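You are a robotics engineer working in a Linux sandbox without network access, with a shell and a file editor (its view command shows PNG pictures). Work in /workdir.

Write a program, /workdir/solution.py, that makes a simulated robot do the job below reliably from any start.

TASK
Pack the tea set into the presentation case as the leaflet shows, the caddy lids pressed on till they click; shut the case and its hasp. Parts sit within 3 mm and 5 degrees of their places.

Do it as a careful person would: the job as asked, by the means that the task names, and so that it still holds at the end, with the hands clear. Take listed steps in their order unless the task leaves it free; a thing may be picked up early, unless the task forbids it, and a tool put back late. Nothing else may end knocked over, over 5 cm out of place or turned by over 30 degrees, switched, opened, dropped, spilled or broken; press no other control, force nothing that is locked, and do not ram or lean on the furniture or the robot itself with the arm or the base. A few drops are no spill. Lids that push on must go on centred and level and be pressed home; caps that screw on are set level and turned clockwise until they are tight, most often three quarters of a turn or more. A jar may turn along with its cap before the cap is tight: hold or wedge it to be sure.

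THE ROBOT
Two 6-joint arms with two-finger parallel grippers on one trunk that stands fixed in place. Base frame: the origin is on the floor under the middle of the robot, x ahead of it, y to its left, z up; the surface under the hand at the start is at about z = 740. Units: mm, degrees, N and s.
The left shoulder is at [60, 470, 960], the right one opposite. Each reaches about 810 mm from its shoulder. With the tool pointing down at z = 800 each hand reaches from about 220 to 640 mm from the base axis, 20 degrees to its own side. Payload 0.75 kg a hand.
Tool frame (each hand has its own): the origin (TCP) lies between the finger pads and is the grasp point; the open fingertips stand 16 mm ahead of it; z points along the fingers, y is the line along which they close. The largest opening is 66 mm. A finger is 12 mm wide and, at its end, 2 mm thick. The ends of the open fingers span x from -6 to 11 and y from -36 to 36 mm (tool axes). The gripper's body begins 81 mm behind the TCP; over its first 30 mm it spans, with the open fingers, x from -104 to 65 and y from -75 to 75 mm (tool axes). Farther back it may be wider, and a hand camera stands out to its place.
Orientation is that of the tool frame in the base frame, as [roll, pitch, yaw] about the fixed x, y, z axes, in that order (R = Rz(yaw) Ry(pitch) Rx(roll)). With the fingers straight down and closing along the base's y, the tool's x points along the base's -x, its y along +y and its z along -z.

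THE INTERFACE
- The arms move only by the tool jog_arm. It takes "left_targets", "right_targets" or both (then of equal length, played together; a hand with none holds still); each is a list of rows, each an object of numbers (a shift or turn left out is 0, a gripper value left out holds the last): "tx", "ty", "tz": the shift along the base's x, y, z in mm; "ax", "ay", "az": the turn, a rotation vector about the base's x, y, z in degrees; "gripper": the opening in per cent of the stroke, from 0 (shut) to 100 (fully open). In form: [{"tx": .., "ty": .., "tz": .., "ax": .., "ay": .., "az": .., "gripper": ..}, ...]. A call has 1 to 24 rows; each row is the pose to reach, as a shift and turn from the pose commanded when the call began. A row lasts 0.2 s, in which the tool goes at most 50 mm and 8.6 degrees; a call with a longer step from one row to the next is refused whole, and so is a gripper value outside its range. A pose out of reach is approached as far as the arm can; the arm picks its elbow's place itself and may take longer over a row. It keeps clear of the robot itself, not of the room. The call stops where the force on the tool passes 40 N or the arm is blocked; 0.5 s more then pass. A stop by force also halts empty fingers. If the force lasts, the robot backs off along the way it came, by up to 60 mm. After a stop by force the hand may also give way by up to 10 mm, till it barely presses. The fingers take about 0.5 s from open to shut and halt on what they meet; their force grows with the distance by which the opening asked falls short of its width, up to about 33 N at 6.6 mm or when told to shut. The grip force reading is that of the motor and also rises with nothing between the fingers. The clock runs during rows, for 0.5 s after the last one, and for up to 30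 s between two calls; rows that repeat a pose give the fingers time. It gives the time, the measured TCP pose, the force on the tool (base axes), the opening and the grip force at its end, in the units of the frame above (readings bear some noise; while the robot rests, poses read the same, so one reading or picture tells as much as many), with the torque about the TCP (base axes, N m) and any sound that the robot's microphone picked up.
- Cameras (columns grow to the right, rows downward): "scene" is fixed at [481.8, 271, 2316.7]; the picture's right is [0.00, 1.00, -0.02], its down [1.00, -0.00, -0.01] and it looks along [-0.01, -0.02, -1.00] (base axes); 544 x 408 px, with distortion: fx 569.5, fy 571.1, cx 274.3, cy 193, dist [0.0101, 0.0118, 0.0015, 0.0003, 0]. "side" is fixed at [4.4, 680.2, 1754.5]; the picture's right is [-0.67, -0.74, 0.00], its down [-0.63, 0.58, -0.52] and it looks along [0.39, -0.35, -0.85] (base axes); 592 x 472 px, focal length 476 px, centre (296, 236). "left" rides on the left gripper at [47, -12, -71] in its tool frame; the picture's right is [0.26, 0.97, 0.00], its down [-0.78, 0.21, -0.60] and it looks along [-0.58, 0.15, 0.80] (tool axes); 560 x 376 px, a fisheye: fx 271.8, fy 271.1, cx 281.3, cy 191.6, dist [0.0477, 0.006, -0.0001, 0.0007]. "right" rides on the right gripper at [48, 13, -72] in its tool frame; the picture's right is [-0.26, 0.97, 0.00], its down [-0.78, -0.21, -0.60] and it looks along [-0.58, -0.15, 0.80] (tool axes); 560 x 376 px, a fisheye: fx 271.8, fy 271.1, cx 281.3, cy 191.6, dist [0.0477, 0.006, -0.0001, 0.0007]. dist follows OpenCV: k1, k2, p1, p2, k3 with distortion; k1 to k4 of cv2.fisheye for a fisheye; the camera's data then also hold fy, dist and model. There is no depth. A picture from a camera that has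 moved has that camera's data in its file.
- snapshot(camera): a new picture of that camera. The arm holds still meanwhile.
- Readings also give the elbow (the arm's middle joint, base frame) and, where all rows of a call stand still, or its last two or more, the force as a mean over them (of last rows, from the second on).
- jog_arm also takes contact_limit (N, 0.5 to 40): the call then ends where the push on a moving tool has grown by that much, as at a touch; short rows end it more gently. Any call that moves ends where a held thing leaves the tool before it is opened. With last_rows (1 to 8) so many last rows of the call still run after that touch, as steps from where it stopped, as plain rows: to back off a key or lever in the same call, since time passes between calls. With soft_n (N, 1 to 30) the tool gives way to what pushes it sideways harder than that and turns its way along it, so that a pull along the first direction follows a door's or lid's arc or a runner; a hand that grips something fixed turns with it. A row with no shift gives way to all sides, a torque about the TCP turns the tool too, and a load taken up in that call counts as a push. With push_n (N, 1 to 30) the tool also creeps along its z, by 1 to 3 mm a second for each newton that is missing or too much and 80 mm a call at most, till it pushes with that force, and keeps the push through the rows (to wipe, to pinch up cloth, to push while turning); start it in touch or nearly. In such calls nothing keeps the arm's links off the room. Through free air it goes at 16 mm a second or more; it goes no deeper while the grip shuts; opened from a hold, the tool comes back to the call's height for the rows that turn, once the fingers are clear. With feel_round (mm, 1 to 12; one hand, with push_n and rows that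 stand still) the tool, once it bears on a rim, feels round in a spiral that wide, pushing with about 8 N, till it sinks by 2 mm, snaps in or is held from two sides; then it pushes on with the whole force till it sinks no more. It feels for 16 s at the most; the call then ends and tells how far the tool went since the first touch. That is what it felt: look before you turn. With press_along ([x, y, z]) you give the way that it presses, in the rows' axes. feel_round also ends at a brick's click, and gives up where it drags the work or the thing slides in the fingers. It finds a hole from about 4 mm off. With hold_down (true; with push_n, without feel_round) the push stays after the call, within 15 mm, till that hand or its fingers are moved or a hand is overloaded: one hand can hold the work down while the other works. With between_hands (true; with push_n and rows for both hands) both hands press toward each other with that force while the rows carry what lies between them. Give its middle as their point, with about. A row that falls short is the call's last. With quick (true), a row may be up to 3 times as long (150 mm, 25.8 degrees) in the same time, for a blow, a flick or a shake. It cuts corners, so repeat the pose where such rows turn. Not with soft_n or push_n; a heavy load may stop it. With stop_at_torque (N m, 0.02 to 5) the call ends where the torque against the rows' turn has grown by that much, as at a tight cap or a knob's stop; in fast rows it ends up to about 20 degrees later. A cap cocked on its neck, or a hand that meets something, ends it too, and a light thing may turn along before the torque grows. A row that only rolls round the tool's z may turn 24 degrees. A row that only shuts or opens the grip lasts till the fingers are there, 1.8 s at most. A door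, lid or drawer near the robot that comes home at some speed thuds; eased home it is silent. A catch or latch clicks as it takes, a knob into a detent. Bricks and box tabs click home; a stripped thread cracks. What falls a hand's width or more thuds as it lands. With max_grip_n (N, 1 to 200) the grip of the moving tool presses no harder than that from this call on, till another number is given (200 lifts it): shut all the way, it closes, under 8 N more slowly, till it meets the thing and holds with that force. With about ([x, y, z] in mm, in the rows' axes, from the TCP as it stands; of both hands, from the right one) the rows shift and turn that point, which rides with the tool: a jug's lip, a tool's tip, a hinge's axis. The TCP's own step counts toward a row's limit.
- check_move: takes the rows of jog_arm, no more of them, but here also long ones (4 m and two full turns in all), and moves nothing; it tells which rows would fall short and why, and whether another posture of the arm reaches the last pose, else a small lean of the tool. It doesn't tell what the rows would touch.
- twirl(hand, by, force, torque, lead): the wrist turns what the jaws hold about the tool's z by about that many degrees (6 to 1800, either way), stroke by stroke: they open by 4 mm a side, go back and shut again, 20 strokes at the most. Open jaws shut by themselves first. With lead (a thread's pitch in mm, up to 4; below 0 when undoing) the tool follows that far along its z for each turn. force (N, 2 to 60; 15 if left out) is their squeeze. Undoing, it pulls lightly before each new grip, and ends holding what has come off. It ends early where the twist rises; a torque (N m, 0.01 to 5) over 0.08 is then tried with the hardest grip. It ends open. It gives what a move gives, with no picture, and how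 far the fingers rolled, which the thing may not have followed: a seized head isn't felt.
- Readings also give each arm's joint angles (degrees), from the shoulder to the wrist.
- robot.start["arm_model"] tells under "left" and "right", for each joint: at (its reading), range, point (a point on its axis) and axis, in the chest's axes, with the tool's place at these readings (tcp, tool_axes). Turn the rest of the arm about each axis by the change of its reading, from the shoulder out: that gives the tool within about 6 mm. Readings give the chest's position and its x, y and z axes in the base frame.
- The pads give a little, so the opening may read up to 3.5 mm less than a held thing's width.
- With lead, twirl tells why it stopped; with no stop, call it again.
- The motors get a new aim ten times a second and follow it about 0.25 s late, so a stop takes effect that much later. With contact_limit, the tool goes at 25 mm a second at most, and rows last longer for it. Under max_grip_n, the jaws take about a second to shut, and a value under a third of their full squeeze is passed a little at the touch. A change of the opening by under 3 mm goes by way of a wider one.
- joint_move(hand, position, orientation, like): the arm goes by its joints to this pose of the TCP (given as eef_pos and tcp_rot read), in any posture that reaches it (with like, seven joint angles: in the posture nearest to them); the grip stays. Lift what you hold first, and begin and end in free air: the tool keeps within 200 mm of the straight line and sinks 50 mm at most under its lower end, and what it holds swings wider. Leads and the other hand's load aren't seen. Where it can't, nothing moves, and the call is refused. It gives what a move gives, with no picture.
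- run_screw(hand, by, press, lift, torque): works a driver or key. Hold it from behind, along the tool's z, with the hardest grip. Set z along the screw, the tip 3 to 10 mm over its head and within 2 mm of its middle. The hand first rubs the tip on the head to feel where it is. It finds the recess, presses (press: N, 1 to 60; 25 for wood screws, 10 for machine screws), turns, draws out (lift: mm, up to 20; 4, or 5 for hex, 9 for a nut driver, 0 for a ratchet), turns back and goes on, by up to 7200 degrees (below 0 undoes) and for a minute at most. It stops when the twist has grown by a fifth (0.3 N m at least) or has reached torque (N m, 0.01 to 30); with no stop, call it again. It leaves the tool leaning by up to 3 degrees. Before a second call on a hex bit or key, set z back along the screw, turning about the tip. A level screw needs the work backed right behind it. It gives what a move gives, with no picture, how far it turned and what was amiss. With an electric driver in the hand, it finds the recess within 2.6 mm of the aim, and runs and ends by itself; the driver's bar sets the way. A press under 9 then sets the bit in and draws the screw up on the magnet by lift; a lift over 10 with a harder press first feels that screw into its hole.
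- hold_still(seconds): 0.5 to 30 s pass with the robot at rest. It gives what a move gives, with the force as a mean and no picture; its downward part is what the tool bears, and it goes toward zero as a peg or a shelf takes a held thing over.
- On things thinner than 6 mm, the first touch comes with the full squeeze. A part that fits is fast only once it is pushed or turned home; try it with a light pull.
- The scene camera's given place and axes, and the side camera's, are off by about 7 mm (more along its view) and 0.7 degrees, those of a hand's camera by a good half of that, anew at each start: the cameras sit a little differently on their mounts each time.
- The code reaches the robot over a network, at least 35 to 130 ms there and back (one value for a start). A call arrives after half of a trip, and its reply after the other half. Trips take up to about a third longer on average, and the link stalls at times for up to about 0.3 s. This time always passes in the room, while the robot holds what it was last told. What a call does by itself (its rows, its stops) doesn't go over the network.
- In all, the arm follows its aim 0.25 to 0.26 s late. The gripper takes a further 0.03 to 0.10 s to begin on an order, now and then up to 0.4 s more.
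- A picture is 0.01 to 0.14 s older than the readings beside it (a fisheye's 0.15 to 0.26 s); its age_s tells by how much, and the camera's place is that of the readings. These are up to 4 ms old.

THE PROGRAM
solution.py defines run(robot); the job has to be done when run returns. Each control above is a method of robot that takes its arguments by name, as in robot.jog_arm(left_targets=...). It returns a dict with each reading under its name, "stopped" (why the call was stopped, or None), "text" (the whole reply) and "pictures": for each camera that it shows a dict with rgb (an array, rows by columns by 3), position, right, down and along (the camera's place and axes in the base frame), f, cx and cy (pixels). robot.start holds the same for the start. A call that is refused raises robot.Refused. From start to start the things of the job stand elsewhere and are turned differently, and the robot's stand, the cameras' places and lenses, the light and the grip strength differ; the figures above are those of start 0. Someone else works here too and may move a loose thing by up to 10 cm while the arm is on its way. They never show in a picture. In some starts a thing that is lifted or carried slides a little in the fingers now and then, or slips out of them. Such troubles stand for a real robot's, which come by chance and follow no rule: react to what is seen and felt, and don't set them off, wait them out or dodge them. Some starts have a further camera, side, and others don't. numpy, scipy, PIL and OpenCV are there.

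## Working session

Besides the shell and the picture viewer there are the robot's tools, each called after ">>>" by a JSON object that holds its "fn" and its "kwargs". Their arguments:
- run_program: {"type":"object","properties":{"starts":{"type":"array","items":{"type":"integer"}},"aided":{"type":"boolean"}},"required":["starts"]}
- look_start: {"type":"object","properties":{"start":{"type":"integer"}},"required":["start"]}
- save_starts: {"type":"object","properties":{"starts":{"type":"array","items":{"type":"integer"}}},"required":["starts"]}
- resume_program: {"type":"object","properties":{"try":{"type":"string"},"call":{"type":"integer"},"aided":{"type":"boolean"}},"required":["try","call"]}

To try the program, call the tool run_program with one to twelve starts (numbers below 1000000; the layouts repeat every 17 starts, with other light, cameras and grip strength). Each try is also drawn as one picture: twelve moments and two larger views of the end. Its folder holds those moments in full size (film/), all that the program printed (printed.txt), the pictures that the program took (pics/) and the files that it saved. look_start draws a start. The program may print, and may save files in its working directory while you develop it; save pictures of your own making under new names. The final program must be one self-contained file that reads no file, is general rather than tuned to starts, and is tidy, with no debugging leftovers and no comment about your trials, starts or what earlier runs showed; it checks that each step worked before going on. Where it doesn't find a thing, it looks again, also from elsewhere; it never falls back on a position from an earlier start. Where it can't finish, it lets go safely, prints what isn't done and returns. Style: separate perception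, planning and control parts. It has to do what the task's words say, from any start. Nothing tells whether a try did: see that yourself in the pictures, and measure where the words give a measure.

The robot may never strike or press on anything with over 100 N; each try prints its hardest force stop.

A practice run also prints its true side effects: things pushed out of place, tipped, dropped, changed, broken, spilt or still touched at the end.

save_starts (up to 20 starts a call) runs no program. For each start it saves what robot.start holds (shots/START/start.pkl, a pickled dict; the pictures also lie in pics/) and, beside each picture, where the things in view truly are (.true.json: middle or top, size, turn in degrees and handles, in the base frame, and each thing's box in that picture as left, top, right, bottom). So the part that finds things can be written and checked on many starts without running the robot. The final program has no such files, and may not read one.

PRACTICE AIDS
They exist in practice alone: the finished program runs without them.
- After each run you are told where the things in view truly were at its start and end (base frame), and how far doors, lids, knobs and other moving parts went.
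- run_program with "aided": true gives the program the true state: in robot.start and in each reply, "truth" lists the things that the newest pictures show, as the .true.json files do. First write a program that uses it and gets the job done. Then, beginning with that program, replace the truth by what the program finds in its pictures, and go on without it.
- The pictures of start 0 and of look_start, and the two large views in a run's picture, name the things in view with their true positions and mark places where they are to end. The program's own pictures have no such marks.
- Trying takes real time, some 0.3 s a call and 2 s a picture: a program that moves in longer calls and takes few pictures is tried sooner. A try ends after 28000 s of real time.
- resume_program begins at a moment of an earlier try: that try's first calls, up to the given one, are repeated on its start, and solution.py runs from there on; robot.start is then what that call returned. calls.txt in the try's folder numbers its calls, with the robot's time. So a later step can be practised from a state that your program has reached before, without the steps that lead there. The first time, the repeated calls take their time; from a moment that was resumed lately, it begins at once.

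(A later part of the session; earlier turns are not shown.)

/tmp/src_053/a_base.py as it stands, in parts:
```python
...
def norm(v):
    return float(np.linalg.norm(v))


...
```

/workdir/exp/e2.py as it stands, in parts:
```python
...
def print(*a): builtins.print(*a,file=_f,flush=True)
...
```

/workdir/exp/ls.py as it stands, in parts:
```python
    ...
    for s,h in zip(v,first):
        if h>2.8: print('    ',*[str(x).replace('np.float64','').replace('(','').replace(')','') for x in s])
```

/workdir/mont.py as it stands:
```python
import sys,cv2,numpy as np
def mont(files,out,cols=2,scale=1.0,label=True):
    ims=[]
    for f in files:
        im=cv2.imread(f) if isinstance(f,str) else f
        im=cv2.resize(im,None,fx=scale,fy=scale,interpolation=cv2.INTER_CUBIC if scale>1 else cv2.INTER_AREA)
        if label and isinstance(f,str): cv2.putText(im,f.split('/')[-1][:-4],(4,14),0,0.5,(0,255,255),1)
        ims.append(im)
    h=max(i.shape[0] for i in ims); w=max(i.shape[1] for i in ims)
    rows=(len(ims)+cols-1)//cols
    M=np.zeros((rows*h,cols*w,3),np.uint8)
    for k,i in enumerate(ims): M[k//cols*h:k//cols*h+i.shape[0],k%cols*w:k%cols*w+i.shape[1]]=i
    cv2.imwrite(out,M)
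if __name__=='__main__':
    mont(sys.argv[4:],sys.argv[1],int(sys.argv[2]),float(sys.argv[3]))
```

>>> {"fn": "run_program", "kwargs": {"starts": [136,137,138,139,140,141,142,143,133,135,132,144]}}

```text
start 136: the program ran to its end; ended at 1375 s after 739 calls; force stops 0; side effects: none; picture: runs/055_start136/film.png
truly, at the start (base frame, mm): presentation case middle [495.0, 180.0, 762.0], turned -9.0 degrees; teapot middle [343.0, 543.0, 773.0], turned -90.0 degrees; infuser middle [256.0, 389.0, 757.0], turned 88.0 degrees; teapot lid middle [622.0, 674.0, 752.0], turned -16.0 degrees; pitcher middle [424.0, 557.0, 773.0], turned -70.0 degrees; tea sieve middle [494.0, 405.0, 757.0], turned 65.0 degrees; red caddy middle [580.0, 601.0, 777.0], turned -177.0 degrees; green caddy middle [595.0, 396.0, 777.0], turned -166.0 degrees; bamboo saucer middle [328.0, -13.0, 754.0], turned -47.0 degrees; flowered cup middle [619.0, 2.0, 757.0], turned 177.0 degrees; bamboo saucer middle [395.0, -332.0, 747.0], turned -3.0 degrees; flowered cup middle [570.0, -162.0, 765.0], turned -88.0 degrees; bamboo saucer middle [430.0, -61.0, 755.0], turned -90.0 degrees; flowered cup middle [401.0, -224.0, 765.0], turned -98.0 degrees; bamboo saucer middle [381.0, -142.0, 755.0], turned -2.0 degrees; flowered cup middle [684.0, -176.0, 757.0], turned -161.0 degrees
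truly, at the end (base frame, mm): presentation case middle [467.0, 176.0, 762.0], turned -86.0 degrees; teapot middle [517.0, 269.0, 774.0], turned -84.0 degrees; infuser middle [516.0, 267.0, 785.0], turned -33.0 degrees; teapot lid middle [516.0, 267.0, 808.0], turned 9.0 degrees; pitcher middle [524.0, 167.0, 777.0], turned -149.0 degrees; tea sieve middle [524.0, 167.0, 801.0], turned -63.0 degrees; red caddy middle [529.0, 106.0, 781.0], turned 88.0 degrees; green caddy middle [533.0, 55.0, 781.0], turned -141.0 degrees; bamboo saucer middle [439.0, 286.0, 779.0], turned -16.0 degrees; flowered cup middle [440.0, 286.0, 793.0], turned -42.0 degrees; bamboo saucer middle [455.0, 65.0, 779.0], turned -120.0 degrees; flowered cup middle [444.0, 210.0, 793.0], turned -32.0 degrees; bamboo saucer middle [445.0, 212.0, 779.0], turned 136.0 degrees; flowered cup middle [450.0, 137.0, 793.0], turned -56.0 degrees; bamboo saucer middle [450.0, 136.0, 779.0], turned -52.0 degrees; flowered cup middle [456.0, 66.0, 793.0], turned -139.0 degrees
turning the case toward the robot: the left arm finds no free way
The tea set is packed; the case and its hasp are shut.

start 137: the program ran to its end; ended at 1173 s after 699 calls; force stops 0; side effects: none; picture: runs/055_start137/film.png
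truly, at the start (base frame, mm): presentation case middle [555.0, 80.0, 762.0], turned -13.0 degrees; teapot middle [444.0, 446.0, 773.0], turned -3.0 degrees; infuser middle [291.0, 316.0, 764.0], turned 53.0 degrees; teapot lid middle [568.0, 570.0, 752.0], turned 3.0 degrees; pitcher middle [555.0, 395.0, 773.0], turned 172.0 degrees; tea sieve middle [466.0, 360.0, 757.0], turned -124.0 degrees; red caddy middle [581.0, 461.0, 777.0], turned 5.0 degrees; green caddy middle [389.0, 310.0, 777.0], turned 172.0 degrees; bamboo saucer middle [280.0, -289.0, 752.0], turned -88.0 degrees; flowered cup middle [463.0, -97.0, 760.0], turned 158.0 degrees; bamboo saucer middle [429.0, -257.0, 755.0], turned 161.0 degrees; flowered cup middle [615.0, -284.0, 765.0], turned -9.0 degrees; bamboo saucer middle [309.0, 145.0, 747.0], turned -135.0 degrees; flowered cup middle [711.0, -183.0, 757.0], turned -163.0 degrees; bamboo saucer middle [383.0, -342.0, 755.0], turned -178.0 degrees; flowered cup middle [407.0, -441.0, 757.0], turned 106.0 degrees
truly, at the end (base frame, mm): presentation case middle [470.0, 56.0, 762.0], turned -91.0 degrees; teapot middle [527.0, 144.0, 774.0], turned -92.0 degrees; infuser middle [526.0, 144.0, 785.0], turned -59.0 degrees; teapot lid middle [527.0, 144.0, 808.0], turned 166.0 degrees; pitcher middle [524.0, 45.0, 777.0], turned 115.0 degrees; tea sieve middle [524.0, 45.0, 801.0], turned -107.0 degrees; red caddy middle [525.0, -19.0, 781.0], turned -130.0 degrees; green caddy middle [525.0, -69.0, 781.0], turned 49.0 degrees; bamboo saucer middle [448.0, 20.0, 779.0], turned 163.0 degrees; flowered cup middle [449.0, 167.0, 793.0], turned -53.0 degrees; bamboo saucer middle [450.0, 93.0, 779.0], turned -161.0 degrees; flowered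 cup middle [448.0, 19.0, 793.0], turned 27.0 degrees; bamboo saucer middle [450.0, 167.0, 779.0], turned -120.0 degrees; flowered cup middle [450.0, 94.0, 793.0], turned -139.0 degrees; bamboo saucer middle [447.0, -55.0, 779.0], turned -161.0 degrees; flowered cup middle [446.0, -56.0, 793.0], turned 149.0 degrees
turning the case toward the robot: the saucer is not where it was
The tea set is packed; the case and its hasp are shut.

start 138: the program ran to its end; ended at 1335 s after 797 calls; force stops 0; side effects: none; picture: runs/055_start138/film.png
truly, at the start (base frame, mm): presentation case middle [589.0, 69.0, 762.0], turned 10.0 degrees; teapot middle [468.0, 587.0, 765.0], turned -178.0 degrees; infuser middle [483.0, 262.0, 764.0], turned 94.0 degrees; teapot lid middle [292.0, 313.0, 760.0], turned -73.0 degrees; pitcher middle [331.0, 576.0, 765.0], turned -131.0 degrees; tea sieve middle [322.0, 172.0, 749.0], turned 132.0 degrees; red caddy middle [584.0, 303.0, 777.0], turned -26.0 degrees; green caddy middle [293.0, 380.0, 777.0], turned 95.0 degrees; bamboo saucer middle [551.0, -339.0, 755.0], turned 54.0 degrees; flowered cup middle [335.0, -46.0, 757.0], turned -35.0 degrees; bamboo saucer middle [296.0, -313.0, 755.0], turned 132.0 degrees; flowered cup middle [529.0, -445.0, 757.0], turned -9.0 degrees; bamboo saucer middle [514.0, -177.0, 755.0], turned 8.0 degrees; flowered cup middle [330.0, -222.0, 765.0], turned -14.0 degrees; bamboo saucer middle [447.0, -333.0, 755.0], turned 143.0 degrees; flowered cup middle [714.0, -213.0, 757.0], turned 158.0 degrees
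truly, at the end (base frame, mm): presentation case middle [484.0, 78.0, 762.0], turned -88.0 degrees; teapot middle [535.0, 170.0, 774.0], turned -86.0 degrees; infuser middle [534.0, 169.0, 785.0], turned -147.0 degrees; teapot lid middle [534.0, 169.0, 808.0], turned -165.0 degrees; pitcher middle [540.0, 68.0, 777.0], turned -139.0 degrees; tea sieve middle [539.0, 68.0, 801.0], turned 81.0 degrees; red caddy middle [543.0, 7.0, 781.0], turned 175.0 degrees; green caddy middle [545.0, -45.0, 781.0], turned -14.0 degrees; bamboo saucer middle [464.0, 40.0, 779.0], turned 90.0 degrees; flowered cup middle [457.0, 187.0, 793.0], turned -10.0 degrees; bamboo saucer middle [467.0, -35.0, 779.0], turned -140.0 degrees; flowered cup middle [467.0, -36.0, 793.0], turned 38.0 degrees; bamboo saucer middle [458.0, 187.0, 779.0], turned 55.0 degrees; flowered cup middle [461.0, 114.0, 793.0], turned 20.0 degrees; bamboo saucer middle [462.0, 114.0, 779.0], turned 103.0 degrees; flowered cup middle [465.0, 40.0, 793.0], turned -159.0 degrees
turning the case toward the robot: the red caddy is not seen where it was set down
The tea set is packed; the case and its hasp are shut.

start 139: the program ran to its end; ended at 1128 s after 703 calls; force stops 0; side effects: none; picture: runs/055_start139/film.png
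truly, at the start (base frame, mm): presentation case middle [521.0, 20.0, 762.0], turned -90.0 degrees; teapot middle [356.0, 286.0, 773.0], turned -147.0 degrees; infuser middle [598.0, 255.0, 764.0], turned 56.0 degrees; teapot lid middle [506.0, 322.0, 760.0], turned -47.0 degrees; pitcher middle [406.0, 383.0, 773.0], turned 7.0 degrees; tea sieve middle [598.0, 532.0, 749.0], turned 171.0 degrees; red caddy middle [586.0, 393.0, 777.0], turned 163.0 degrees; green caddy middle [318.0, 392.0, 769.0], turned 156.0 degrees; bamboo saucer middle [512.0, -291.0, 755.0], turned -178.0 degrees; flowered cup middle [348.0, -109.0, 757.0], turned 157.0 degrees; bamboo saucer middle [379.0, -334.0, 755.0], turned 75.0 degrees; flowered cup middle [765.0, -260.0, 757.0], turned 16.0 degrees; bamboo saucer middle [527.0, -199.0, 755.0], turned -45.0 degrees; flowered cup middle [312.0, -240.0, 759.0], turned -35.0 degrees; bamboo saucer middle [638.0, -409.0, 755.0], turned 30.0 degrees; flowered cup middle [535.0, -456.0, 759.0], turned 0.0 degrees
truly, at the end (base frame, mm): presentation case middle [466.0, 26.0, 762.0], turned -89.0 degrees; teapot middle [518.0, 118.0, 774.0], turned -87.0 degrees; infuser middle [519.0, 116.0, 785.0], turned 167.0 degrees; teapot lid middle [519.0, 116.0, 808.0], turned -158.0 degrees; pitcher middle [523.0, 14.0, 777.0], turned -83.0 degrees; tea sieve middle [522.0, 15.0, 801.0], turned 128.0 degrees; red caddy middle [524.0, -45.0, 781.0], turned 143.0 degrees; green caddy middle [524.0, -98.0, 781.0], turned 16.0 degrees; bamboo saucer middle [445.0, 63.0, 779.0], turned -168.0 degrees; flowered cup middle [441.0, 138.0, 793.0], turned 139.0 degrees; bamboo saucer middle [447.0, -10.0, 779.0], turned 66.0 degrees; flowered cup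 middle [446.0, -12.0, 793.0], turned 79.0 degrees; bamboo saucer middle [443.0, 137.0, 779.0], turned 13.0 degrees; flowered cup middle [444.0, 65.0, 793.0], turned -172.0 degrees; bamboo saucer middle [448.0, -85.0, 779.0], turned 59.0 degrees; flowered cup middle [447.0, -84.0, 793.0], turned -124.0 degrees
packing the red lid: the red lid is not where it was
The tea set is packed; the case and its hasp are shut.

start 140: the program ran to its end; ended at 1140 s after 690 calls; force stops 0; side effects: none; picture: runs/055_start140/film.png
truly, at the start (base frame, mm): presentation case middle [544.0, 14.0, 762.0], turned -87.0 degrees; teapot middle [355.0, 380.0, 773.0], turned 176.0 degrees; infuser middle [329.0, 175.0, 756.0], turned -148.0 degrees; teapot lid middle [659.0, 247.0, 760.0], turned 9.0 degrees; pitcher middle [468.0, 525.0, 765.0], turned -10.0 degrees; tea sieve middle [359.0, 91.0, 749.0], turned -154.0 degrees; red caddy middle [450.0, 220.0, 777.0], turned -176.0 degrees; green caddy middle [448.0, 361.0, 777.0], turned -180.0 degrees; bamboo saucer middle [342.0, -76.0, 747.0], turned 111.0 degrees; flowered cup middle [311.0, -163.0, 759.0], turned -117.0 degrees; bamboo saucer middle [479.0, -322.0, 755.0], turned -110.0 degrees; flowered cup middle [698.0, -421.0, 759.0], turned 57.0 degrees; bamboo saucer middle [452.0, -207.0, 755.0], turned 177.0 degrees; flowered cup middle [607.0, -259.0, 765.0], turned 98.0 degrees; bamboo saucer middle [544.0, -474.0, 747.0], turned -44.0 degrees; flowered cup middle [348.0, -295.0, 765.0], turned -81.0 degrees
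truly, at the end (base frame, mm): presentation case middle [493.0, 21.0, 762.0], turned -90.0 degrees; teapot middle [548.0, 111.0, 774.0], turned -89.0 degrees; infuser middle [549.0, 110.0, 785.0], turned 66.0 degrees; teapot lid middle [548.0, 110.0, 808.0], turned 77.0 degrees; pitcher middle [548.0, 9.0, 777.0], turned 154.0 degrees; tea sieve middle [547.0, 9.0, 801.0], turned 47.0 degrees; red caddy middle [549.0, -51.0, 781.0], turned 150.0 degrees; green caddy middle [549.0, -104.0, 781.0], turned 33.0 degrees; bamboo saucer middle [473.0, 131.0, 779.0], turned 125.0 degrees; flowered cup middle [471.0, 133.0, 793.0], turned 121.0 degrees; bamboo saucer middle [472.0, -15.0, 779.0], turned -80.0 degrees; flowered cup middle [473.0, -90.0, 793.0], turned 59.0 degrees; bamboo saucer middle [473.0, 59.0, 779.0], turned -34.0 degrees; flowered cup middle [473.0, 61.0, 793.0], turned 150.0 degrees; bamboo saucer middle [472.0, -90.0, 779.0], turned -17.0 degrees; flowered cup middle [472.0, -15.0, 793.0], turned -110.0 degrees
The tea set is packed; the case and its hasp are shut.

start 141: the program ran to its end; ended at 1001 s after 616 calls; force stops 0; side effects: none; picture: runs/055_start141/film.png
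truly, at the start (base frame, mm): presentation case middle [504.0, 114.0, 762.0], turned -21.0 degrees; teapot middle [324.0, 444.0, 773.0], turned -74.0 degrees; infuser middle [278.0, 329.0, 760.0], turned -44.0 degrees; teapot lid middle [467.0, 332.0, 760.0], turned 111.0 degrees; pitcher middle [433.0, 626.0, 765.0], turned 110.0 degrees; tea sieve middle [540.0, 628.0, 749.0], turned 158.0 degrees; red caddy middle [496.0, 416.0, 777.0], turned 72.0 degrees; green caddy middle [592.0, 417.0, 777.0], turned -77.0 degrees; bamboo saucer middle [378.0, -112.0, 755.0], turned 168.0 degrees; flowered cup middle [660.0, -206.0, 759.0], turned 91.0 degrees; bamboo saucer middle [338.0, -236.0, 755.0], turned 116.0 degrees; flowered cup middle [561.0, -220.0, 765.0], turned 142.0 degrees; bamboo saucer middle [587.0, -306.0, 755.0], turned 145.0 degrees; flowered cup middle [640.0, -97.0, 757.0], turned 77.0 degrees; bamboo saucer middle [463.0, -264.0, 755.0], turned -52.0 degrees; flowered cup middle [378.0, -387.0, 757.0], turned -65.0 degrees
truly, at the end (base frame, mm): presentation case middle [464.0, 127.0, 762.0], turned -88.0 degrees; teapot middle [515.0, 219.0, 774.0], turned -87.0 degrees; infuser middle [515.0, 219.0, 785.0], turned -122.0 degrees; teapot lid middle [514.0, 218.0, 808.0], turned -95.0 degrees; pitcher middle [519.0, 116.0, 777.0], turned 5.0 degrees; tea sieve middle [518.0, 117.0, 801.0], turned 1.0 degrees; red caddy middle [523.0, 57.0, 781.0], turned 7.0 degrees; green caddy middle [525.0, 3.0, 781.0], turned 177.0 degrees; flowered cup middle [444.0, 89.0, 793.0], turned 131.0 degrees; bamboo saucer middle [442.0, 163.0, 779.0], turned 133.0 degrees; bamboo saucer middle [448.0, 15.0, 779.0], turned -178.0 degrees; bamboo saucer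 middle [443.0, 90.0, 779.0], turned -114.0 degrees; flowered cup middle [449.0, 15.0, 793.0], turned 32.0 degrees; bamboo scoop middle [393.0, 122.0, 782.0], turned -88.0 degrees; red caddy lid middle [523.0, 57.0, 805.0], turned 143.0 degrees; green caddy lid middle [525.0, 3.0, 805.0], turned -42.0 degrees
The tea set is packed; the case and its hasp are shut.

start 142: the program ran to its end; ended at 1034 s after 645 calls; force stops 0; side effects: none; picture: runs/055_start142/film.png
truly, at the start (base frame, mm): presentation case middle [566.0, 143.0, 762.0], turned 175.0 degrees; teapot middle [445.0, 588.0, 773.0], turned -163.0 degrees; infuser middle [428.0, 456.0, 764.0], turned -47.0 degrees; teapot lid middle [516.0, 371.0, 760.0], turned 2.0 degrees; pitcher middle [616.0, 381.0, 773.0], turned 14.0 degrees; tea sieve middle [351.0, 479.0, 757.0], turned -91.0 degrees; red caddy middle [447.0, 385.0, 777.0], turned 16.0 degrees; green caddy middle [617.0, 453.0, 777.0], turned -100.0 degrees; bamboo saucer middle [369.0, -102.0, 755.0], turned -6.0 degrees; flowered cup middle [487.0, -137.0, 765.0], turned 10.0 degrees; bamboo saucer middle [360.0, -188.0, 755.0], turned 152.0 degrees; flowered cup middle [374.0, -283.0, 765.0], turned -149.0 degrees; bamboo saucer middle [592.0, -314.0, 755.0], turned 75.0 degrees; flowered cup middle [603.0, -112.0, 765.0], turned 145.0 degrees; bamboo saucer middle [546.0, -230.0, 755.0], turned 107.0 degrees; flowered cup middle [722.0, -201.0, 757.0], turned 136.0 degrees
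truly, at the end (base frame, mm): presentation case middle [482.0, 120.0, 762.0], turned -92.0 degrees; teapot middle [543.0, 207.0, 774.0], turned -92.0 degrees; infuser middle [543.0, 207.0, 785.0], turned 148.0 degrees; teapot lid middle [542.0, 207.0, 808.0], turned -129.0 degrees; pitcher middle [537.0, 107.0, 777.0], turned -91.0 degrees; tea sieve middle [538.0, 106.0, 801.0], turned -81.0 degrees; red caddy middle [535.0, 44.0, 781.0], turned -25.0 degrees; green caddy middle [532.0, -9.0, 781.0], turned -122.0 degrees; flowered cup middle [465.0, 230.0, 793.0], turned 6.0 degrees; bamboo saucer middle [463.0, 157.0, 779.0], turned 95.0 degrees; flowered cup middle [458.0, 84.0, 793.0], turned -73.0 degrees; bamboo saucer middle [457.0, 11.0, 779.0], turned 96.0 degrees; flowered cup middle [462.0, 158.0, 793.0], turned -3.0 degrees; bamboo saucer middle [458.0, 85.0, 779.0], turned 70.0 degrees; flowered cup middle [457.0, 11.0, 793.0], turned 128.0 degrees; bamboo scoop middle [411.0, 122.0, 782.0], turned 88.0 degrees
packing the scoop: the scoop is not where it was
The tea set is packed; the case and its hasp are shut.

start 143: the program ran to its end; ended at 1208 s after 740 calls; force stops 0; side effects: none; picture: runs/055_start143/film.png
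truly, at the start (base frame, mm): presentation case middle [551.0, 23.0, 762.0], turned 21.0 degrees; teapot middle [312.0, 347.0, 773.0], turned -179.0 degrees; infuser middle [295.0, 176.0, 759.0], turned 28.0 degrees; teapot lid middle [301.0, 115.0, 752.0], turned 34.0 degrees; pitcher middle [333.0, 489.0, 769.0], turned 39.0 degrees; tea sieve middle [587.0, 526.0, 749.0], turned -126.0 degrees; red caddy middle [468.0, 358.0, 777.0], turned -55.0 degrees; green caddy middle [537.0, 277.0, 777.0], turned 105.0 degrees; bamboo saucer middle [294.0, -20.0, 747.0], turned -131.0 degrees; flowered cup middle [441.0, -273.0, 765.0], turned 95.0 degrees; bamboo saucer middle [432.0, -180.0, 755.0], turned -5.0 degrees; flowered cup middle [270.0, -354.0, 760.0], turned -131.0 degrees; bamboo saucer middle [716.0, -321.0, 747.0], turned -174.0 degrees; flowered cup middle [531.0, -303.0, 765.0], turned 88.0 degrees; bamboo saucer middle [372.0, -436.0, 754.0], turned 165.0 degrees; flowered cup middle [325.0, -229.0, 765.0], turned -146.0 degrees
truly, at the end (base frame, mm): presentation case middle [476.0, 13.0, 762.0], turned -89.0 degrees; teapot middle [531.0, 105.0, 774.0], turned -87.0 degrees; infuser middle [531.0, 104.0, 785.0], turned -168.0 degrees; teapot lid middle [531.0, 103.0, 808.0], turned -52.0 degrees; pitcher middle [532.0, 3.0, 777.0], turned -104.0 degrees; tea sieve middle [532.0, 3.0, 801.0], turned -172.0 degrees; red caddy middle [534.0, -58.0, 781.0], turned -97.0 degrees; green caddy middle [535.0, -109.0, 781.0], turned 62.0 degrees; bamboo saucer middle [453.0, 124.0, 779.0], turned -117.0 degrees; flowered cup middle [454.0, 51.0, 793.0], turned 73.0 degrees; flowered cup middle [457.0, -99.0, 793.0], turned 36.0 degrees; bamboo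 saucer middle [455.0, -24.0, 779.0], turned 177.0 degrees; flowered cup middle [456.0, -22.0, 793.0], turned 134.0 degrees; bamboo saucer middle [458.0, -97.0, 779.0], turned -134.0 degrees; flowered cup middle [453.0, 124.0, 793.0], turned -115.0 degrees; bamboo scoop middle [403.0, 12.0, 782.0], turned 91.0 degrees
packing the cup 3: the cup has slipped out of the fingers
The tea set is packed; the case and its hasp are shut.

start 133: the program ran to its end; ended at 1335 s after 832 calls; force stops 0; side effects: none; picture: runs/055_start133/film.png
truly, at the start (base frame, mm): presentation case middle [486.0, -34.0, 762.0], turned -88.0 degrees; teapot middle [296.0, 421.0, 773.0], turned 49.0 degrees; infuser middle [318.0, 242.0, 764.0], turned -132.0 degrees; teapot lid middle [288.0, 86.0, 752.0], turned -107.0 degrees; pitcher middle [437.0, 485.0, 765.0], turned 157.0 degrees; tea sieve middle [466.0, 205.0, 757.0], turned 143.0 degrees; red caddy middle [549.0, 483.0, 769.0], turned -168.0 degrees; green caddy middle [497.0, 354.0, 777.0], turned 161.0 degrees; bamboo saucer middle [327.0, -331.0, 755.0], turned 77.0 degrees; flowered cup middle [344.0, -515.0, 759.0], turned 157.0 degrees; bamboo saucer middle [298.0, -55.0, 747.0], turned 22.0 degrees; flowered cup middle [651.0, -343.0, 759.0], turned 151.0 degrees; bamboo saucer middle [523.0, -337.0, 755.0], turned 1.0 degrees; flowered cup middle [684.0, -260.0, 757.0], turned 97.0 degrees; bamboo saucer middle [474.0, -493.0, 753.0], turned 175.0 degrees; flowered cup middle [417.0, -346.0, 765.0], turned 160.0 degrees
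truly, at the end (base frame, mm): presentation case middle [491.0, -33.0, 762.0], turned -88.0 degrees; teapot middle [544.0, 61.0, 774.0], turned -86.0 degrees; teapot lid middle [544.0, 59.0, 808.0], turned 123.0 degrees; pitcher middle [547.0, -42.0, 777.0], turned 77.0 degrees; tea sieve middle [547.0, -42.0, 801.0], turned 171.0 degrees; red caddy middle [551.0, -104.0, 781.0], turned -108.0 degrees; green caddy middle [553.0, -157.0, 781.0], turned 169.0 degrees; bamboo saucer middle [472.0, -71.0, 779.0], turned 83.0 degrees; flowered cup middle [475.0, -142.0, 795.0], turned -6.0 degrees; bamboo saucer middle [466.0, 76.0, 779.0], turned 42.0 degrees; flowered cup middle [473.0, -72.0, 793.0], turned -72.0 degrees; bamboo saucer middle [470.0, 2.0, 779.0], turned 35.0 degrees; flowered cup middle [464.0, 76.0, 793.0], turned 111.0 degrees; bamboo saucer middle [475.0, -145.0, 779.0], turned -126.0 degrees; flowered cup middle [469.0, 3.0, 793.0], turned -162.0 degrees; bamboo scoop middle [418.0, -35.0, 782.0], turned -88.0 degrees
packing the red caddy: the red caddy is not seen where it was set down
packing the cup 2: the cup is not where it was
packing the cup 2: the cup cannot be set down as it is held
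packing the cup 2: the cup is not seen where it was set down
The tea set is packed; the case and its hasp are shut.

start 135: the program ran to its end; ended at 1403 s after 864 calls; force stops 0; side effects: none; picture: runs/055_start135/film.png
truly, at the start (base frame, mm): presentation case middle [651.0, -146.0, 762.0], turned -178.0 degrees; teapot middle [281.0, 314.0, 770.0], turned 99.0 degrees; infuser middle [321.0, -68.0, 756.0], turned -50.0 degrees; teapot lid middle [333.0, 217.0, 760.0], turned 6.0 degrees; pitcher middle [511.0, 318.0, 773.0], turned 63.0 degrees; tea sieve middle [329.0, 63.0, 757.0], turned -134.0 degrees; red caddy middle [481.0, 123.0, 777.0], turned 23.0 degrees; green caddy middle [621.0, 17.0, 769.0], turned -68.0 degrees; bamboo saucer middle [325.0, -162.0, 747.0], turned 98.0 degrees; flowered cup middle [548.0, -425.0, 765.0], turned -10.0 degrees; bamboo saucer middle [409.0, -631.0, 751.0], turned 66.0 degrees; flowered cup middle [781.0, -419.0, 757.0], turned -21.0 degrees; bamboo saucer middle [282.0, -528.0, 755.0], turned -49.0 degrees; flowered cup middle [296.0, -341.0, 765.0], turned -86.0 degrees; bamboo saucer middle [408.0, -513.0, 755.0], turned 172.0 degrees; flowered cup middle [529.0, -569.0, 765.0], turned 128.0 degrees
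truly, at the end (base frame, mm): presentation case middle [480.0, -150.0, 762.0], turned -91.0 degrees; teapot middle [538.0, -59.0, 774.0], turned -91.0 degrees; infuser middle [537.0, -62.0, 785.0], turned -35.0 degrees; teapot lid middle [538.0, -62.0, 808.0], turned -13.0 degrees; pitcher middle [537.0, -163.0, 777.0], turned 31.0 degrees; tea sieve middle [536.0, -163.0, 801.0], turned -129.0 degrees; red caddy middle [536.0, -223.0, 781.0], turned 114.0 degrees; green caddy middle [535.0, -276.0, 781.0], turned 52.0 degrees; bamboo saucer middle [461.0, -40.0, 779.0], turned 22.0 degrees; flowered cup middle [461.0, -113.0, 793.0], turned 32.0 degrees; bamboo saucer middle [458.0, -260.0, 779.0], turned 142.0 degrees; bamboo saucer middle [459.0, -187.0, 779.0], turned 0.0 degrees; flowered cup middle [462.0, -40.0, 793.0], turned 38.0 degrees; bamboo saucer middle [460.0, -112.0, 779.0], turned -131.0 degrees; flowered cup middle [459.0, -188.0, 793.0], turned 174.0 degrees; bamboo scoop middle [408.0, -148.0, 782.0], turned -91.0 degrees
packing the red caddy: the red caddy has slipped out of the fingers
packing the red caddy: the red caddy is not seen where it was set down
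packing the green caddy: the green caddy has slipped out of the fingers
packing the cup 1: the cup has slipped out of the fingers
The tea set is packed; the case and its hasp are shut.

start 132: the program ran to its end; ended at 1057 s after 679 calls; force stops 1, the hardest at 40 N; side effects: none; picture: runs/055_start132/film.png
truly, at the start (base frame, mm): presentation case middle [471.0, 70.0, 762.0], turned -90.0 degrees; teapot middle [311.0, 467.0, 773.0], turned -153.0 degrees; infuser middle [422.0, 374.0, 764.0], turned -137.0 degrees; teapot lid middle [270.0, 375.0, 752.0], turned 99.0 degrees; pitcher middle [591.0, 316.0, 773.0], turned -70.0 degrees; tea sieve middle [501.0, 313.0, 757.0], turned -9.0 degrees; red caddy middle [312.0, 143.0, 769.0], turned 26.0 degrees; green caddy middle [560.0, 575.0, 769.0], turned 66.0 degrees; bamboo saucer middle [306.0, 62.0, 747.0], turned -72.0 degrees; flowered cup middle [437.0, -179.0, 765.0], turned -13.0 degrees; bamboo saucer middle [294.0, -288.0, 755.0], turned -62.0 degrees; flowered cup middle [357.0, -400.0, 765.0], turned -144.0 degrees; bamboo saucer middle [579.0, -360.0, 755.0], turned 161.0 degrees; flowered cup middle [700.0, -104.0, 757.0], turned -117.0 degrees; bamboo saucer middle [732.0, -213.0, 747.0], turned -118.0 degrees; flowered cup middle [459.0, -262.0, 765.0], turned 46.0 degrees
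truly, at the end (base frame, mm): presentation case middle [452.0, 95.0, 762.0], turned -91.0 degrees; teapot middle [509.0, 185.0, 774.0], turned -90.0 degrees; infuser middle [510.0, 185.0, 785.0], turned 96.0 degrees; teapot lid middle [510.0, 184.0, 808.0], turned -10.0 degrees; pitcher middle [507.0, 84.0, 777.0], turned -68.0 degrees; tea sieve middle [507.0, 84.0, 801.0], turned -172.0 degrees; red caddy middle [506.0, 20.0, 781.0], turned -4.0 degrees; green caddy middle [505.0, -32.0, 781.0], turned -23.0 degrees; bamboo saucer middle [433.0, 206.0, 779.0], turned -99.0 degrees; flowered cup middle [432.0, 207.0, 793.0], turned 27.0 degrees; bamboo saucer middle [431.0, 132.0, 779.0], turned -94.0 degrees; flowered cup middle [427.0, -15.0, 793.0], turned -108.0 degrees; bamboo saucer middle [426.0, -16.0, 779.0], turned 172.0 degrees; flowered cup middle [431.0, 132.0, 793.0], turned -161.0 degrees; bamboo saucer middle [429.0, 59.0, 779.0], turned -107.0 degrees; flowered cup middle [429.0, 59.0, 793.0], turned 118.0 degrees
The tea set is packed; the case and its hasp are shut.

start 144: the program ran to its end; ended at 1086 s after 708 calls; force stops 0; side effects: none; picture: runs/055_start144/film.png
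truly, at the start (base frame, mm): presentation case middle [482.0, 10.0, 762.0], turned -175.0 degrees; teapot middle [278.0, 377.0, 770.0], turned -99.0 degrees; infuser middle [304.0, 240.0, 764.0], turned -138.0 degrees; teapot lid middle [392.0, 204.0, 757.0], turned -66.0 degrees; pitcher middle [524.0, 514.0, 765.0], turned -174.0 degrees; tea sieve middle [600.0, 273.0, 757.0], turned -17.0 degrees; red caddy middle [397.0, 419.0, 777.0], turned 86.0 degrees; green caddy middle [514.0, 378.0, 777.0], turned 132.0 degrees; bamboo saucer middle [319.0, -221.0, 755.0], turned -170.0 degrees; flowered cup middle [560.0, -418.0, 765.0], turned 81.0 degrees; bamboo saucer middle [341.0, -317.0, 755.0], turned 83.0 degrees; flowered cup middle [569.0, -341.0, 765.0], turned 34.0 degrees; bamboo saucer middle [537.0, -208.0, 755.0], turned 59.0 degrees; flowered cup middle [364.0, -487.0, 757.0], turned 111.0 degrees; bamboo saucer middle [459.0, -369.0, 755.0], turned -15.0 degrees; flowered cup middle [725.0, -252.0, 757.0], turned 93.0 degrees
truly, at the end (base frame, mm): presentation case middle [469.0, 18.0, 762.0], turned -91.0 degrees; teapot middle [525.0, 108.0, 774.0], turned -91.0 degrees; infuser middle [527.0, 106.0, 785.0], turned 96.0 degrees; teapot lid middle [526.0, 106.0, 808.0], turned -162.0 degrees; pitcher middle [524.0, 6.0, 777.0], turned 125.0 degrees; tea sieve middle [523.0, 6.0, 801.0], turned -47.0 degrees; red caddy middle [524.0, -56.0, 781.0], turned 29.0 degrees; green caddy middle [523.0, -108.0, 781.0], turned -33.0 degrees; bamboo saucer middle [450.0, 56.0, 779.0], turned 31.0 degrees; flowered cup middle [448.0, -20.0, 793.0], turned 130.0 degrees; bamboo saucer middle [448.0, -19.0, 779.0], turned 162.0 degrees; flowered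 cup middle [449.0, 57.0, 793.0], turned 64.0 degrees; bamboo saucer middle [450.0, 129.0, 779.0], turned 36.0 degrees; flowered cup middle [445.0, -94.0, 793.0], turned 156.0 degrees; bamboo saucer middle [445.0, -92.0, 779.0], turned 44.0 degrees; flowered cup middle [451.0, 130.0, 793.0], turned 135.0 degrees
packing the pitcher: the pitcher is not where it was
The tea set is packed; the case and its hasp are shut.
```

```bash
cd /workdir && cat > exp/chk.py <<'EOF'
"ends typed in as: start cx cy yaw; x y z; ..."
import sys,numpy as np
W=np.array([(-89,51.8),(12.2,51.8),(73.2,51.8),(125.3,51.8),(-111,-25.3),(-37,-25.3),(37,-25.3),(111,-25.3),(0,-75.3)])+(0,3.3)
N={774:'pot',785:'inf',808:'plid',777:'pit',801:'sieve',781:'caddy',805:'clid',779:'saucer',793:'cup',782:'scoop'}
for line in sys.stdin:
    if not line.strip(): continue
    f=[list(map(float,s.split())) for s in line.split(';')]; s,cx,cy,yaw=f[0]; P=np.array(f[1:]); best=None
    for dy in np.arange(-.5,.51,.1):
      for dx in (-.4,0,.4):
       for dz in (-.4,0,.4):
        a=np.radians(yaw+dy); R=np.array([[np.cos(a),-np.sin(a)],[np.sin(a),np.cos(a)]]); Q=(P[:,:2]-(cx+dx,cy+dz))@R
        Q[P[:,2]==774,0]+=1.3
        d=np.linalg.norm(Q[:,None]-W,axis=2).min(1)
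        if best is None or (d**2).sum()<(best**2).sum(): best=d
    o=np.argsort(-best)[:3]; print(int(s),[(N.get(int(P[i,2]),'Z?%d'%P[i,2]),round(best[i],1)) for i in o],[int(z) for z in P[:,2] if int(z) not in N])
EOF
cat > v/e055.txt <<'EOF'
136 467 176 -86;517 269 774;516 267 785;516 267 808;524 167 777;524 167 801;529 106 781;533 55 781;439 286 779;440 286 793;455 65 779;444 210 793;445 212 779;450 137 793;450 136 779;456 66 793
137 470 56 -91;527 144 774;526 144 785;527 144 808;524 45 777;524 45 801;525 -19 781;525 -69 781;448 20 779;449 167 793;450 93 779;448 19 793;450 167 779;450 94 793;447 -55 779;446 -56 793
138 484 78 -88;535 170 774;534 169 785;534 169 808;540 68 777;539 68 801;543 7 781;545 -45 781;464 40 779;457 187 793;467 -35 779;467 -36 793;458 187 779;461 114 793;462 114 779;465 40 793
139 466 26 -89;518 118 774;519 116 785;519 116 808;523 14 777;522 15 801;524 -45 781;524 -98 781;445 63 779;441 138 793;447 -10 779;446 -12 793;443 137 779;444 65 793;448 -85 779;447 -84 793
140 493 21 -90;548 111 774;549 110 785;548 110 808;548 9 777;547 9 801;549 -51 781;549 -104 781;473 131 779;471 133 793;472 -15 779;473 -90 793;473 59 779;473 61 793;472 -90 779;472 -15 793
141 464 127 -88;515 219 774;515 219 785;514 218 808;519 116 777;518 117 801;523 57 781;525 3 781;444 89 793;442 163 779;448 15 779;443 90 779;449 15 793;393 122 782;523 57 805;525 3 805
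142 482 120 -92;543 207 774;543 207 785;542 207 808;537 107 777;538 106 801;535 44 781;532 -9 781;465 230 793;463 157 779;458 84 793;457 11 779;462 158 793;458 85 779;457 11 793;411 122 782
143 476 13 -89;531 105 774;531 104 785;531 103 808;532 3 777;532 3 801;534 -58 781;535 -109 781;453 124 779;454 51 793;457 -99 793;455 -24 779;456 -22 793;458 -97 779;453 124 793;403 12 782
133 491 -33 -88;544 61 774;544 59 808;547 -42 777;547 -42 801;551 -104 781;553 -157 781;472 -71 779;475 -142 795;466 76 779;473 -72 793;470 2 779;464 76 793;475 -145 779;469 3 793;418 -35 782
135 480 -150 -91;538 -59 774;537 -62 785;538 -62 808;537 -163 777;536 -163 801;536 -223 781;535 -276 781;461 -40 779;461 -113 793;458 -260 779;459 -187 779;462 -40 793;460 -112 779;459 -188 793;408 -148 782
132 452 95 -91;509 185 774;510 185 785;510 184 808;507 84 777;507 84 801;506 20 781;505 -32 781;433 206 779;432 207 793;431 132 779;427 -15 793;426 -16 779;431 132 793;429 59 779;429 59 793
144 469 18 -91;525 108 774;527 106 785;526 106 808;524 6 777;523 6 801;524 -56 781;523 -108 781;450 56 779;448 -20 793;448 -19 779;449 57 793;450 129 779;445 -94 793;445 -92 779;451 130 793
EOF
python3 exp/chk.py < v/e055.txt | sed 's/np.float64//g'
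cat > exp/ends.py <<'EOF'
import sys,glob,cv2
sys.path.insert(0,'/workdir')
from mont import mont
ims=[]
for r in sorted(glob.glob('/workdir/runs/%s_start*'%sys.argv[1])):
    im=cv2.imread(r+'/film.png')[600:,53:587].copy(); cv2.putText(im,r.split('start')[1],(4,18),0,.7,(0,255,255),2); ims.append(im)
mont(ims,'/workdir/v/a.png',4,.9)
EOF
python3 exp/ends.py 055; ls runs/055_start133/pics | grep png | awk -F_ '$1>690' | sed 's/.png//;s/_left/l/;s/_right/r/;s/_scene/SCENE/' | tr '\n' ' '
```

```text
136 [('cup', (3.7)), ('cup', (2.8)), ('saucer', (2.4))] []
137 [('pit', (2.3)), ('sieve', (2.3)), ('pot', (1.7))] []
138 [('cup', (1.8)), ('inf', (1.6)), ('plid', (1.6))] []
139 [('cup', (2.2)), ('saucer', (2.0)), ('pit', (2.0))] []
140 [('cup', (3.1)), ('saucer', (2.1)), ('saucer', (1.7))] []
141 [('sieve', (2.0)), ('cup', (1.8)), ('saucer', (1.7))] []
142 [('cup', (1.9)), ('pot', (1.8)), ('inf', (1.7))] []
143 [('cup', (2.2)), ('caddy', (1.9)), ('saucer', (1.6))] []
133 [('Z?795', (2.9)), ('saucer', (2.4)), ('cup', (2.2))] [795]
135 [('cup', (2.4)), ('cup', (2.1)), ('pot', (1.9))] []
132 [('inf', (2.1)), ('pit', (2.0)), ('sieve', (2.0))] []
144 [('cup', (2.2)), ('saucer', (1.9)), ('cup', (1.9))] []
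695r 697r 709r 711r 713r 715r 717r 724r 735r 737r 739r 741r 743r 750r 759r 761r 763r 773r 775r 787r 790r 792r 801r 803r 811r 813r 816r 823r 825r 835r 837r 840l 843r 845r 848l 851l 855r 881SCENE 883r 889r 
```

View /workdir/v/a.png

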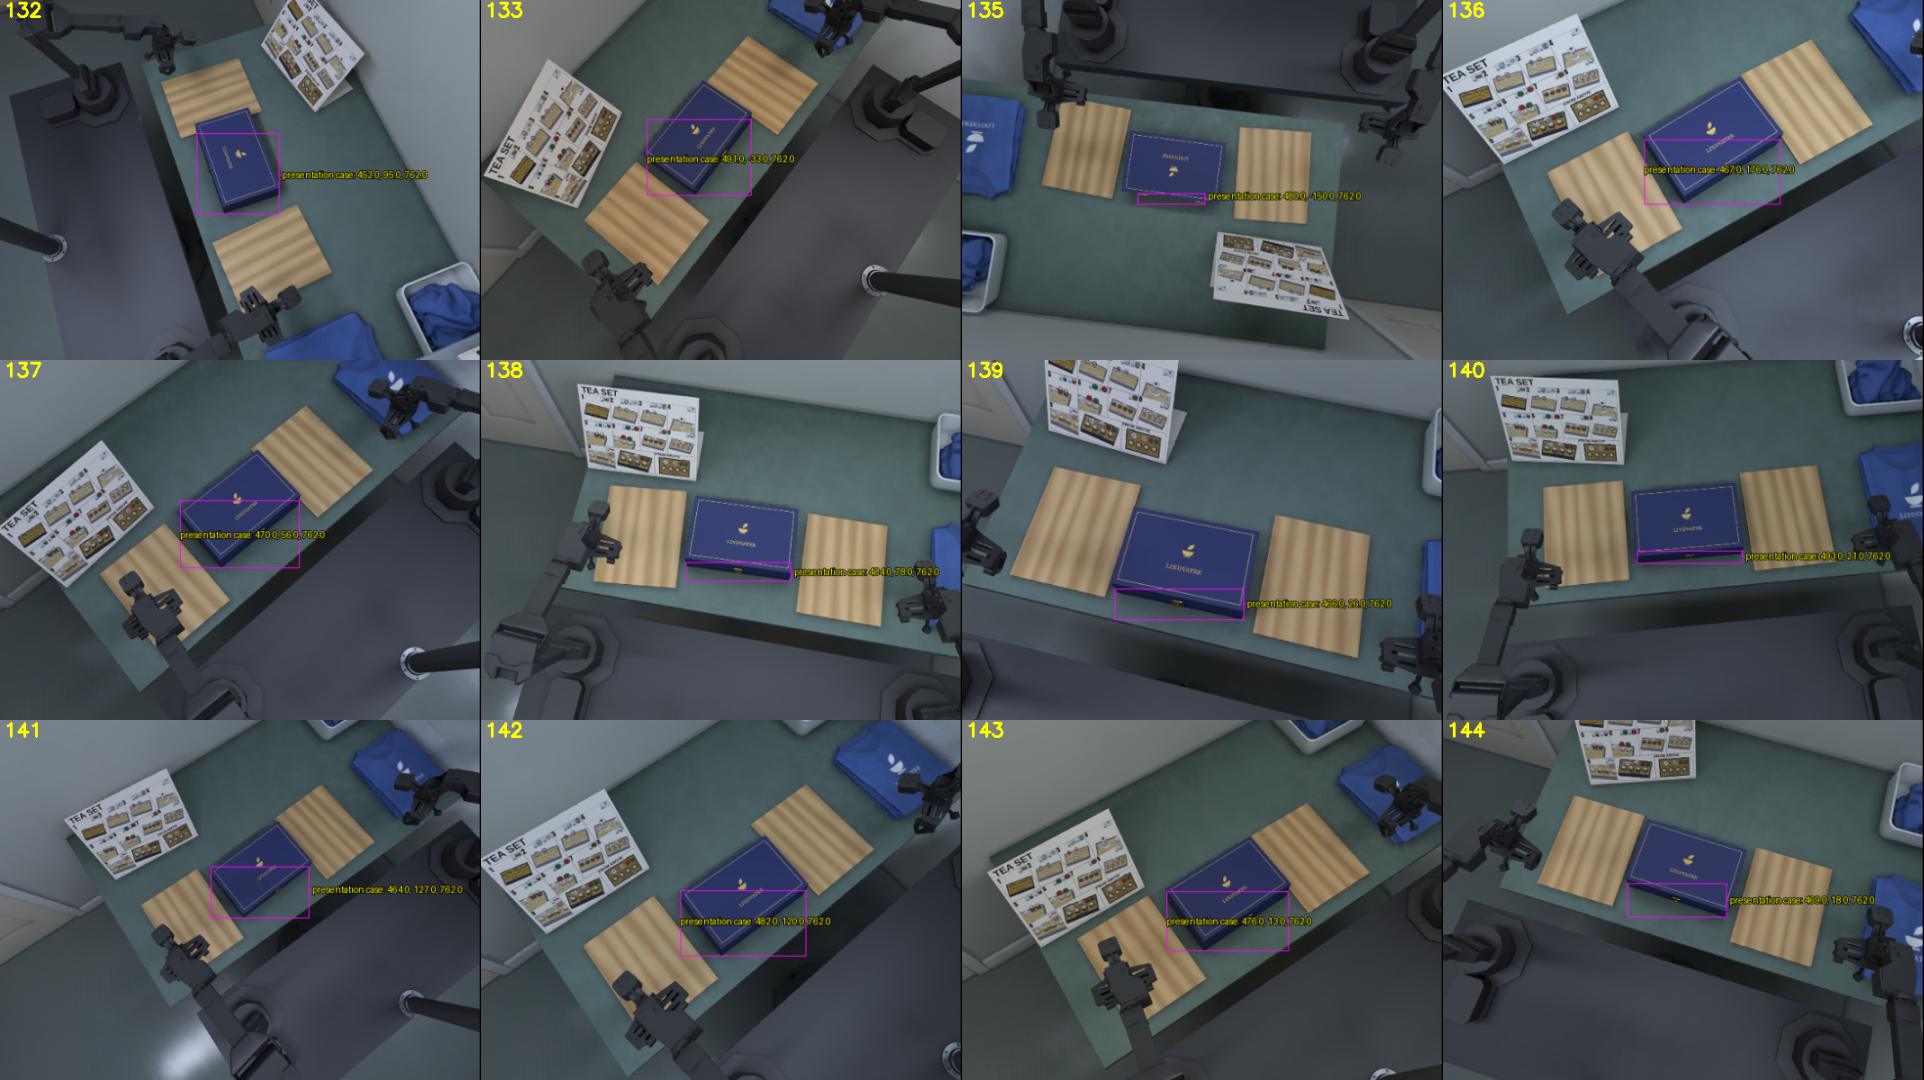

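>>> {"fn": "save_starts", "kwargs": {"starts": [133,132,135,136,138]}}

```text
shots/133: start.pkl, pics/000_scene.true.json, pics/000_right.true.json, pics/000_left.true.json, pics/000_side.true.json
shots/132: start.pkl, pics/000_scene.true.json, pics/000_right.true.json, pics/000_left.true.json, pics/000_side.true.json
shots/135: start.pkl, pics/000_scene.true.json, pics/000_right.true.json, pics/000_left.true.json, pics/000_side.true.json
shots/136: start.pkl, pics/000_scene.true.json, pics/000_right.true.json, pics/000_left.true.json, pics/000_side.true.json
shots/138: start.pkl, pics/000_scene.true.json, pics/000_right.true.json, pics/000_left.true.json, pics/000_side.true.json
```

```bash
cd /workdir && P=runs/055_start133/pics; ./py mont.py v/a.png 4 0.8 $P/761_right.png $P/773_right.png $P/775_right.png $P/787_right.png $P/792_right.png $P/801_right.png $P/803_right.png $P/811_right.png $P/837_right.png $P/840_left.png $P/843_right.png $P/845_right.png; for s in 136 140; do ls runs/055_start$s/pics | grep png | awk -F_ '$1>480' | sed 's/.png//;s/_left/l/;s/_right/r/;s/_scene/SCENE/' | tr '\n' ' '; echo; done; cat exp/to.py; ls runs | tail -62 | tr '\n' ' '
```

```text
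482l 484l 489l 491l 496r 498r 505r 507r 514r 516r 518r 520r 528r 533r 536l 538l 545l 547l 558l 562r 564r 571r 576r 580l 582l 590l 592l 598l 601r 603r 611r 616r 619l 622l 631l 633l 639l 643r 645r 651r 653r 662r 664r 666r 673r 678r 680r 682r 688r 693r 696l 698l 705l 707l 714l 716l 718l 720l 722l 724l 727l 729l 737l 741l 744l 746l 755l 757l 759l 777SCENE 779l 785l 787l 793l 
486r 488r 494r 496r 498r 500r 507r 509r 519r 521r 524l 526l 537l 540l 551l 553l 555l 557l 559l 566l 573l 577r 579r 585r 587r 597r 599r 601r 608r 610r 621r 623r 625r 627r 629r 637r 644r 647r 649r 656r 661r 663r 665r 673r 675r 681r 684r 686r 694r 696r 701r 703r 705r 708l 710l 712l 714l 736SCENE 738l 744l 
"to.py RUNPREFIX.. -> true offsets of the packed parts in the case's frame"
from mk import *
import glob, collections
NAMES={'teapot':'teapot','infuser':'infuser','teapot lid':'teapot lid','pitcher':'pitcher','tea sieve':'sieve','red caddy':'red caddy','green caddy':'green caddy','red caddy lid':'red lid','green caddy lid':'green lid','bamboo saucer':'saucer','flowered cup':'cup','bamboo scoop':'scoop'}
ALL=collections.defaultdict(list)
for pre in sys.argv[1:]:
  for f in sorted(glob.glob('runs/%s*/calls.pkl'%pre)):
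    run=f.split('/')[1]; C=[c for c in calls_of(run,False) if c[0]!='note']
    obs=collections.defaultdict(list)
    case=[t for c in C for t in c[2].get('truth') or [] if t['name']=='presentation case'][-1]
    for c in C:
        tr=c[2].get('truth') or []; cs=[t for t in tr if t['name']=='presentation case']
        if not cs: continue
        T=pose([*cs[0]['centre'][:2],740],turn_z(cs[0]['yaw']))@pose([0,3.3,0])
        for t in tr:
            if t['name'] in NAMES:
                p=apply(inverse(T),np.array(t['centre']))
                for pl in PLACES:
                    if pl.shape.name==NAMES[t['name']] and norm(p-apply(pl.T,pl.shape.middle))<9: obs[pl.name].append((cs[0],t,p))
    if len(obs)<10: continue
    # last sighting of each part, and a turn of the case's frame within its rounding
    P={k:v[-1] for k,v in obs.items()}; G={pl.name:apply(pl.T,pl.shape.middle) for pl in PLACES}
    same=[k for k in P if P[k][0]['yaw']==case['yaw']]
    a=min(np.arange(-.6,.61,.1),key=lambda a:sum(norm((turn_z(a)@P[k][2]-G[k])[:2])**2 for k in same))
    out=[]
    for k in G:
        if k in P:
            d=turn_z(a*(k in same))@P[k][2]-G[k]; ALL[k].append(d)
            if norm(d[:2])>2.2 or P[k][1]['tilt']>2: out.append('%s %.1f %s tilt %d'%(k,norm(d[:2]),np.round(d,1),P[k][1]['tilt']))
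    print(run,len(P),'teapot turn',wrap(2*(P['teapot'][1]['yaw']-P['teapot'][0]['yaw']))/2,'scoop turn',wrap(2*(P['scoop'][1]['yaw']-P['scoop'][0]['yaw']))/2 if 'scoop' in P else None,out)
for k,v in ALL.items(): v=np.array(v); print('%-12s'%k,len(v),'mean',np.round(v.mean(0),1),'sd',np.round(v.std(0),1),'max %.1f'%np.hypot(v[:,0],v[:,1]).max())
039_start58 039_start66 040_start70 040_start71 040_start72 040_start75 040_start77 040_start84 043_start33 043_start40 043_start45 043_start70 043_start71 043_start84 044_start40 045_start73 045_start78 045_start82 045_start85 045_start86 046_start85 047_start85 048_start100 048_start101 048_start102 048_start103 048_start104 048_start105 048_start106 048_start107 048_start108 048_start109 049_start100 049_start102 049_start104 049_start105 049_start108 050_start108 052_start110 052_start111 052_start112 052_start113 052_start114 052_start115 052_start116 052_start117 052_start118 052_start119 052_start122 052_start125 055_start132 055_start133 055_start135 055_start136 055_start137 055_start138 055_start139 055_start140 055_start141 055_start142 055_start143 055_start144 
```

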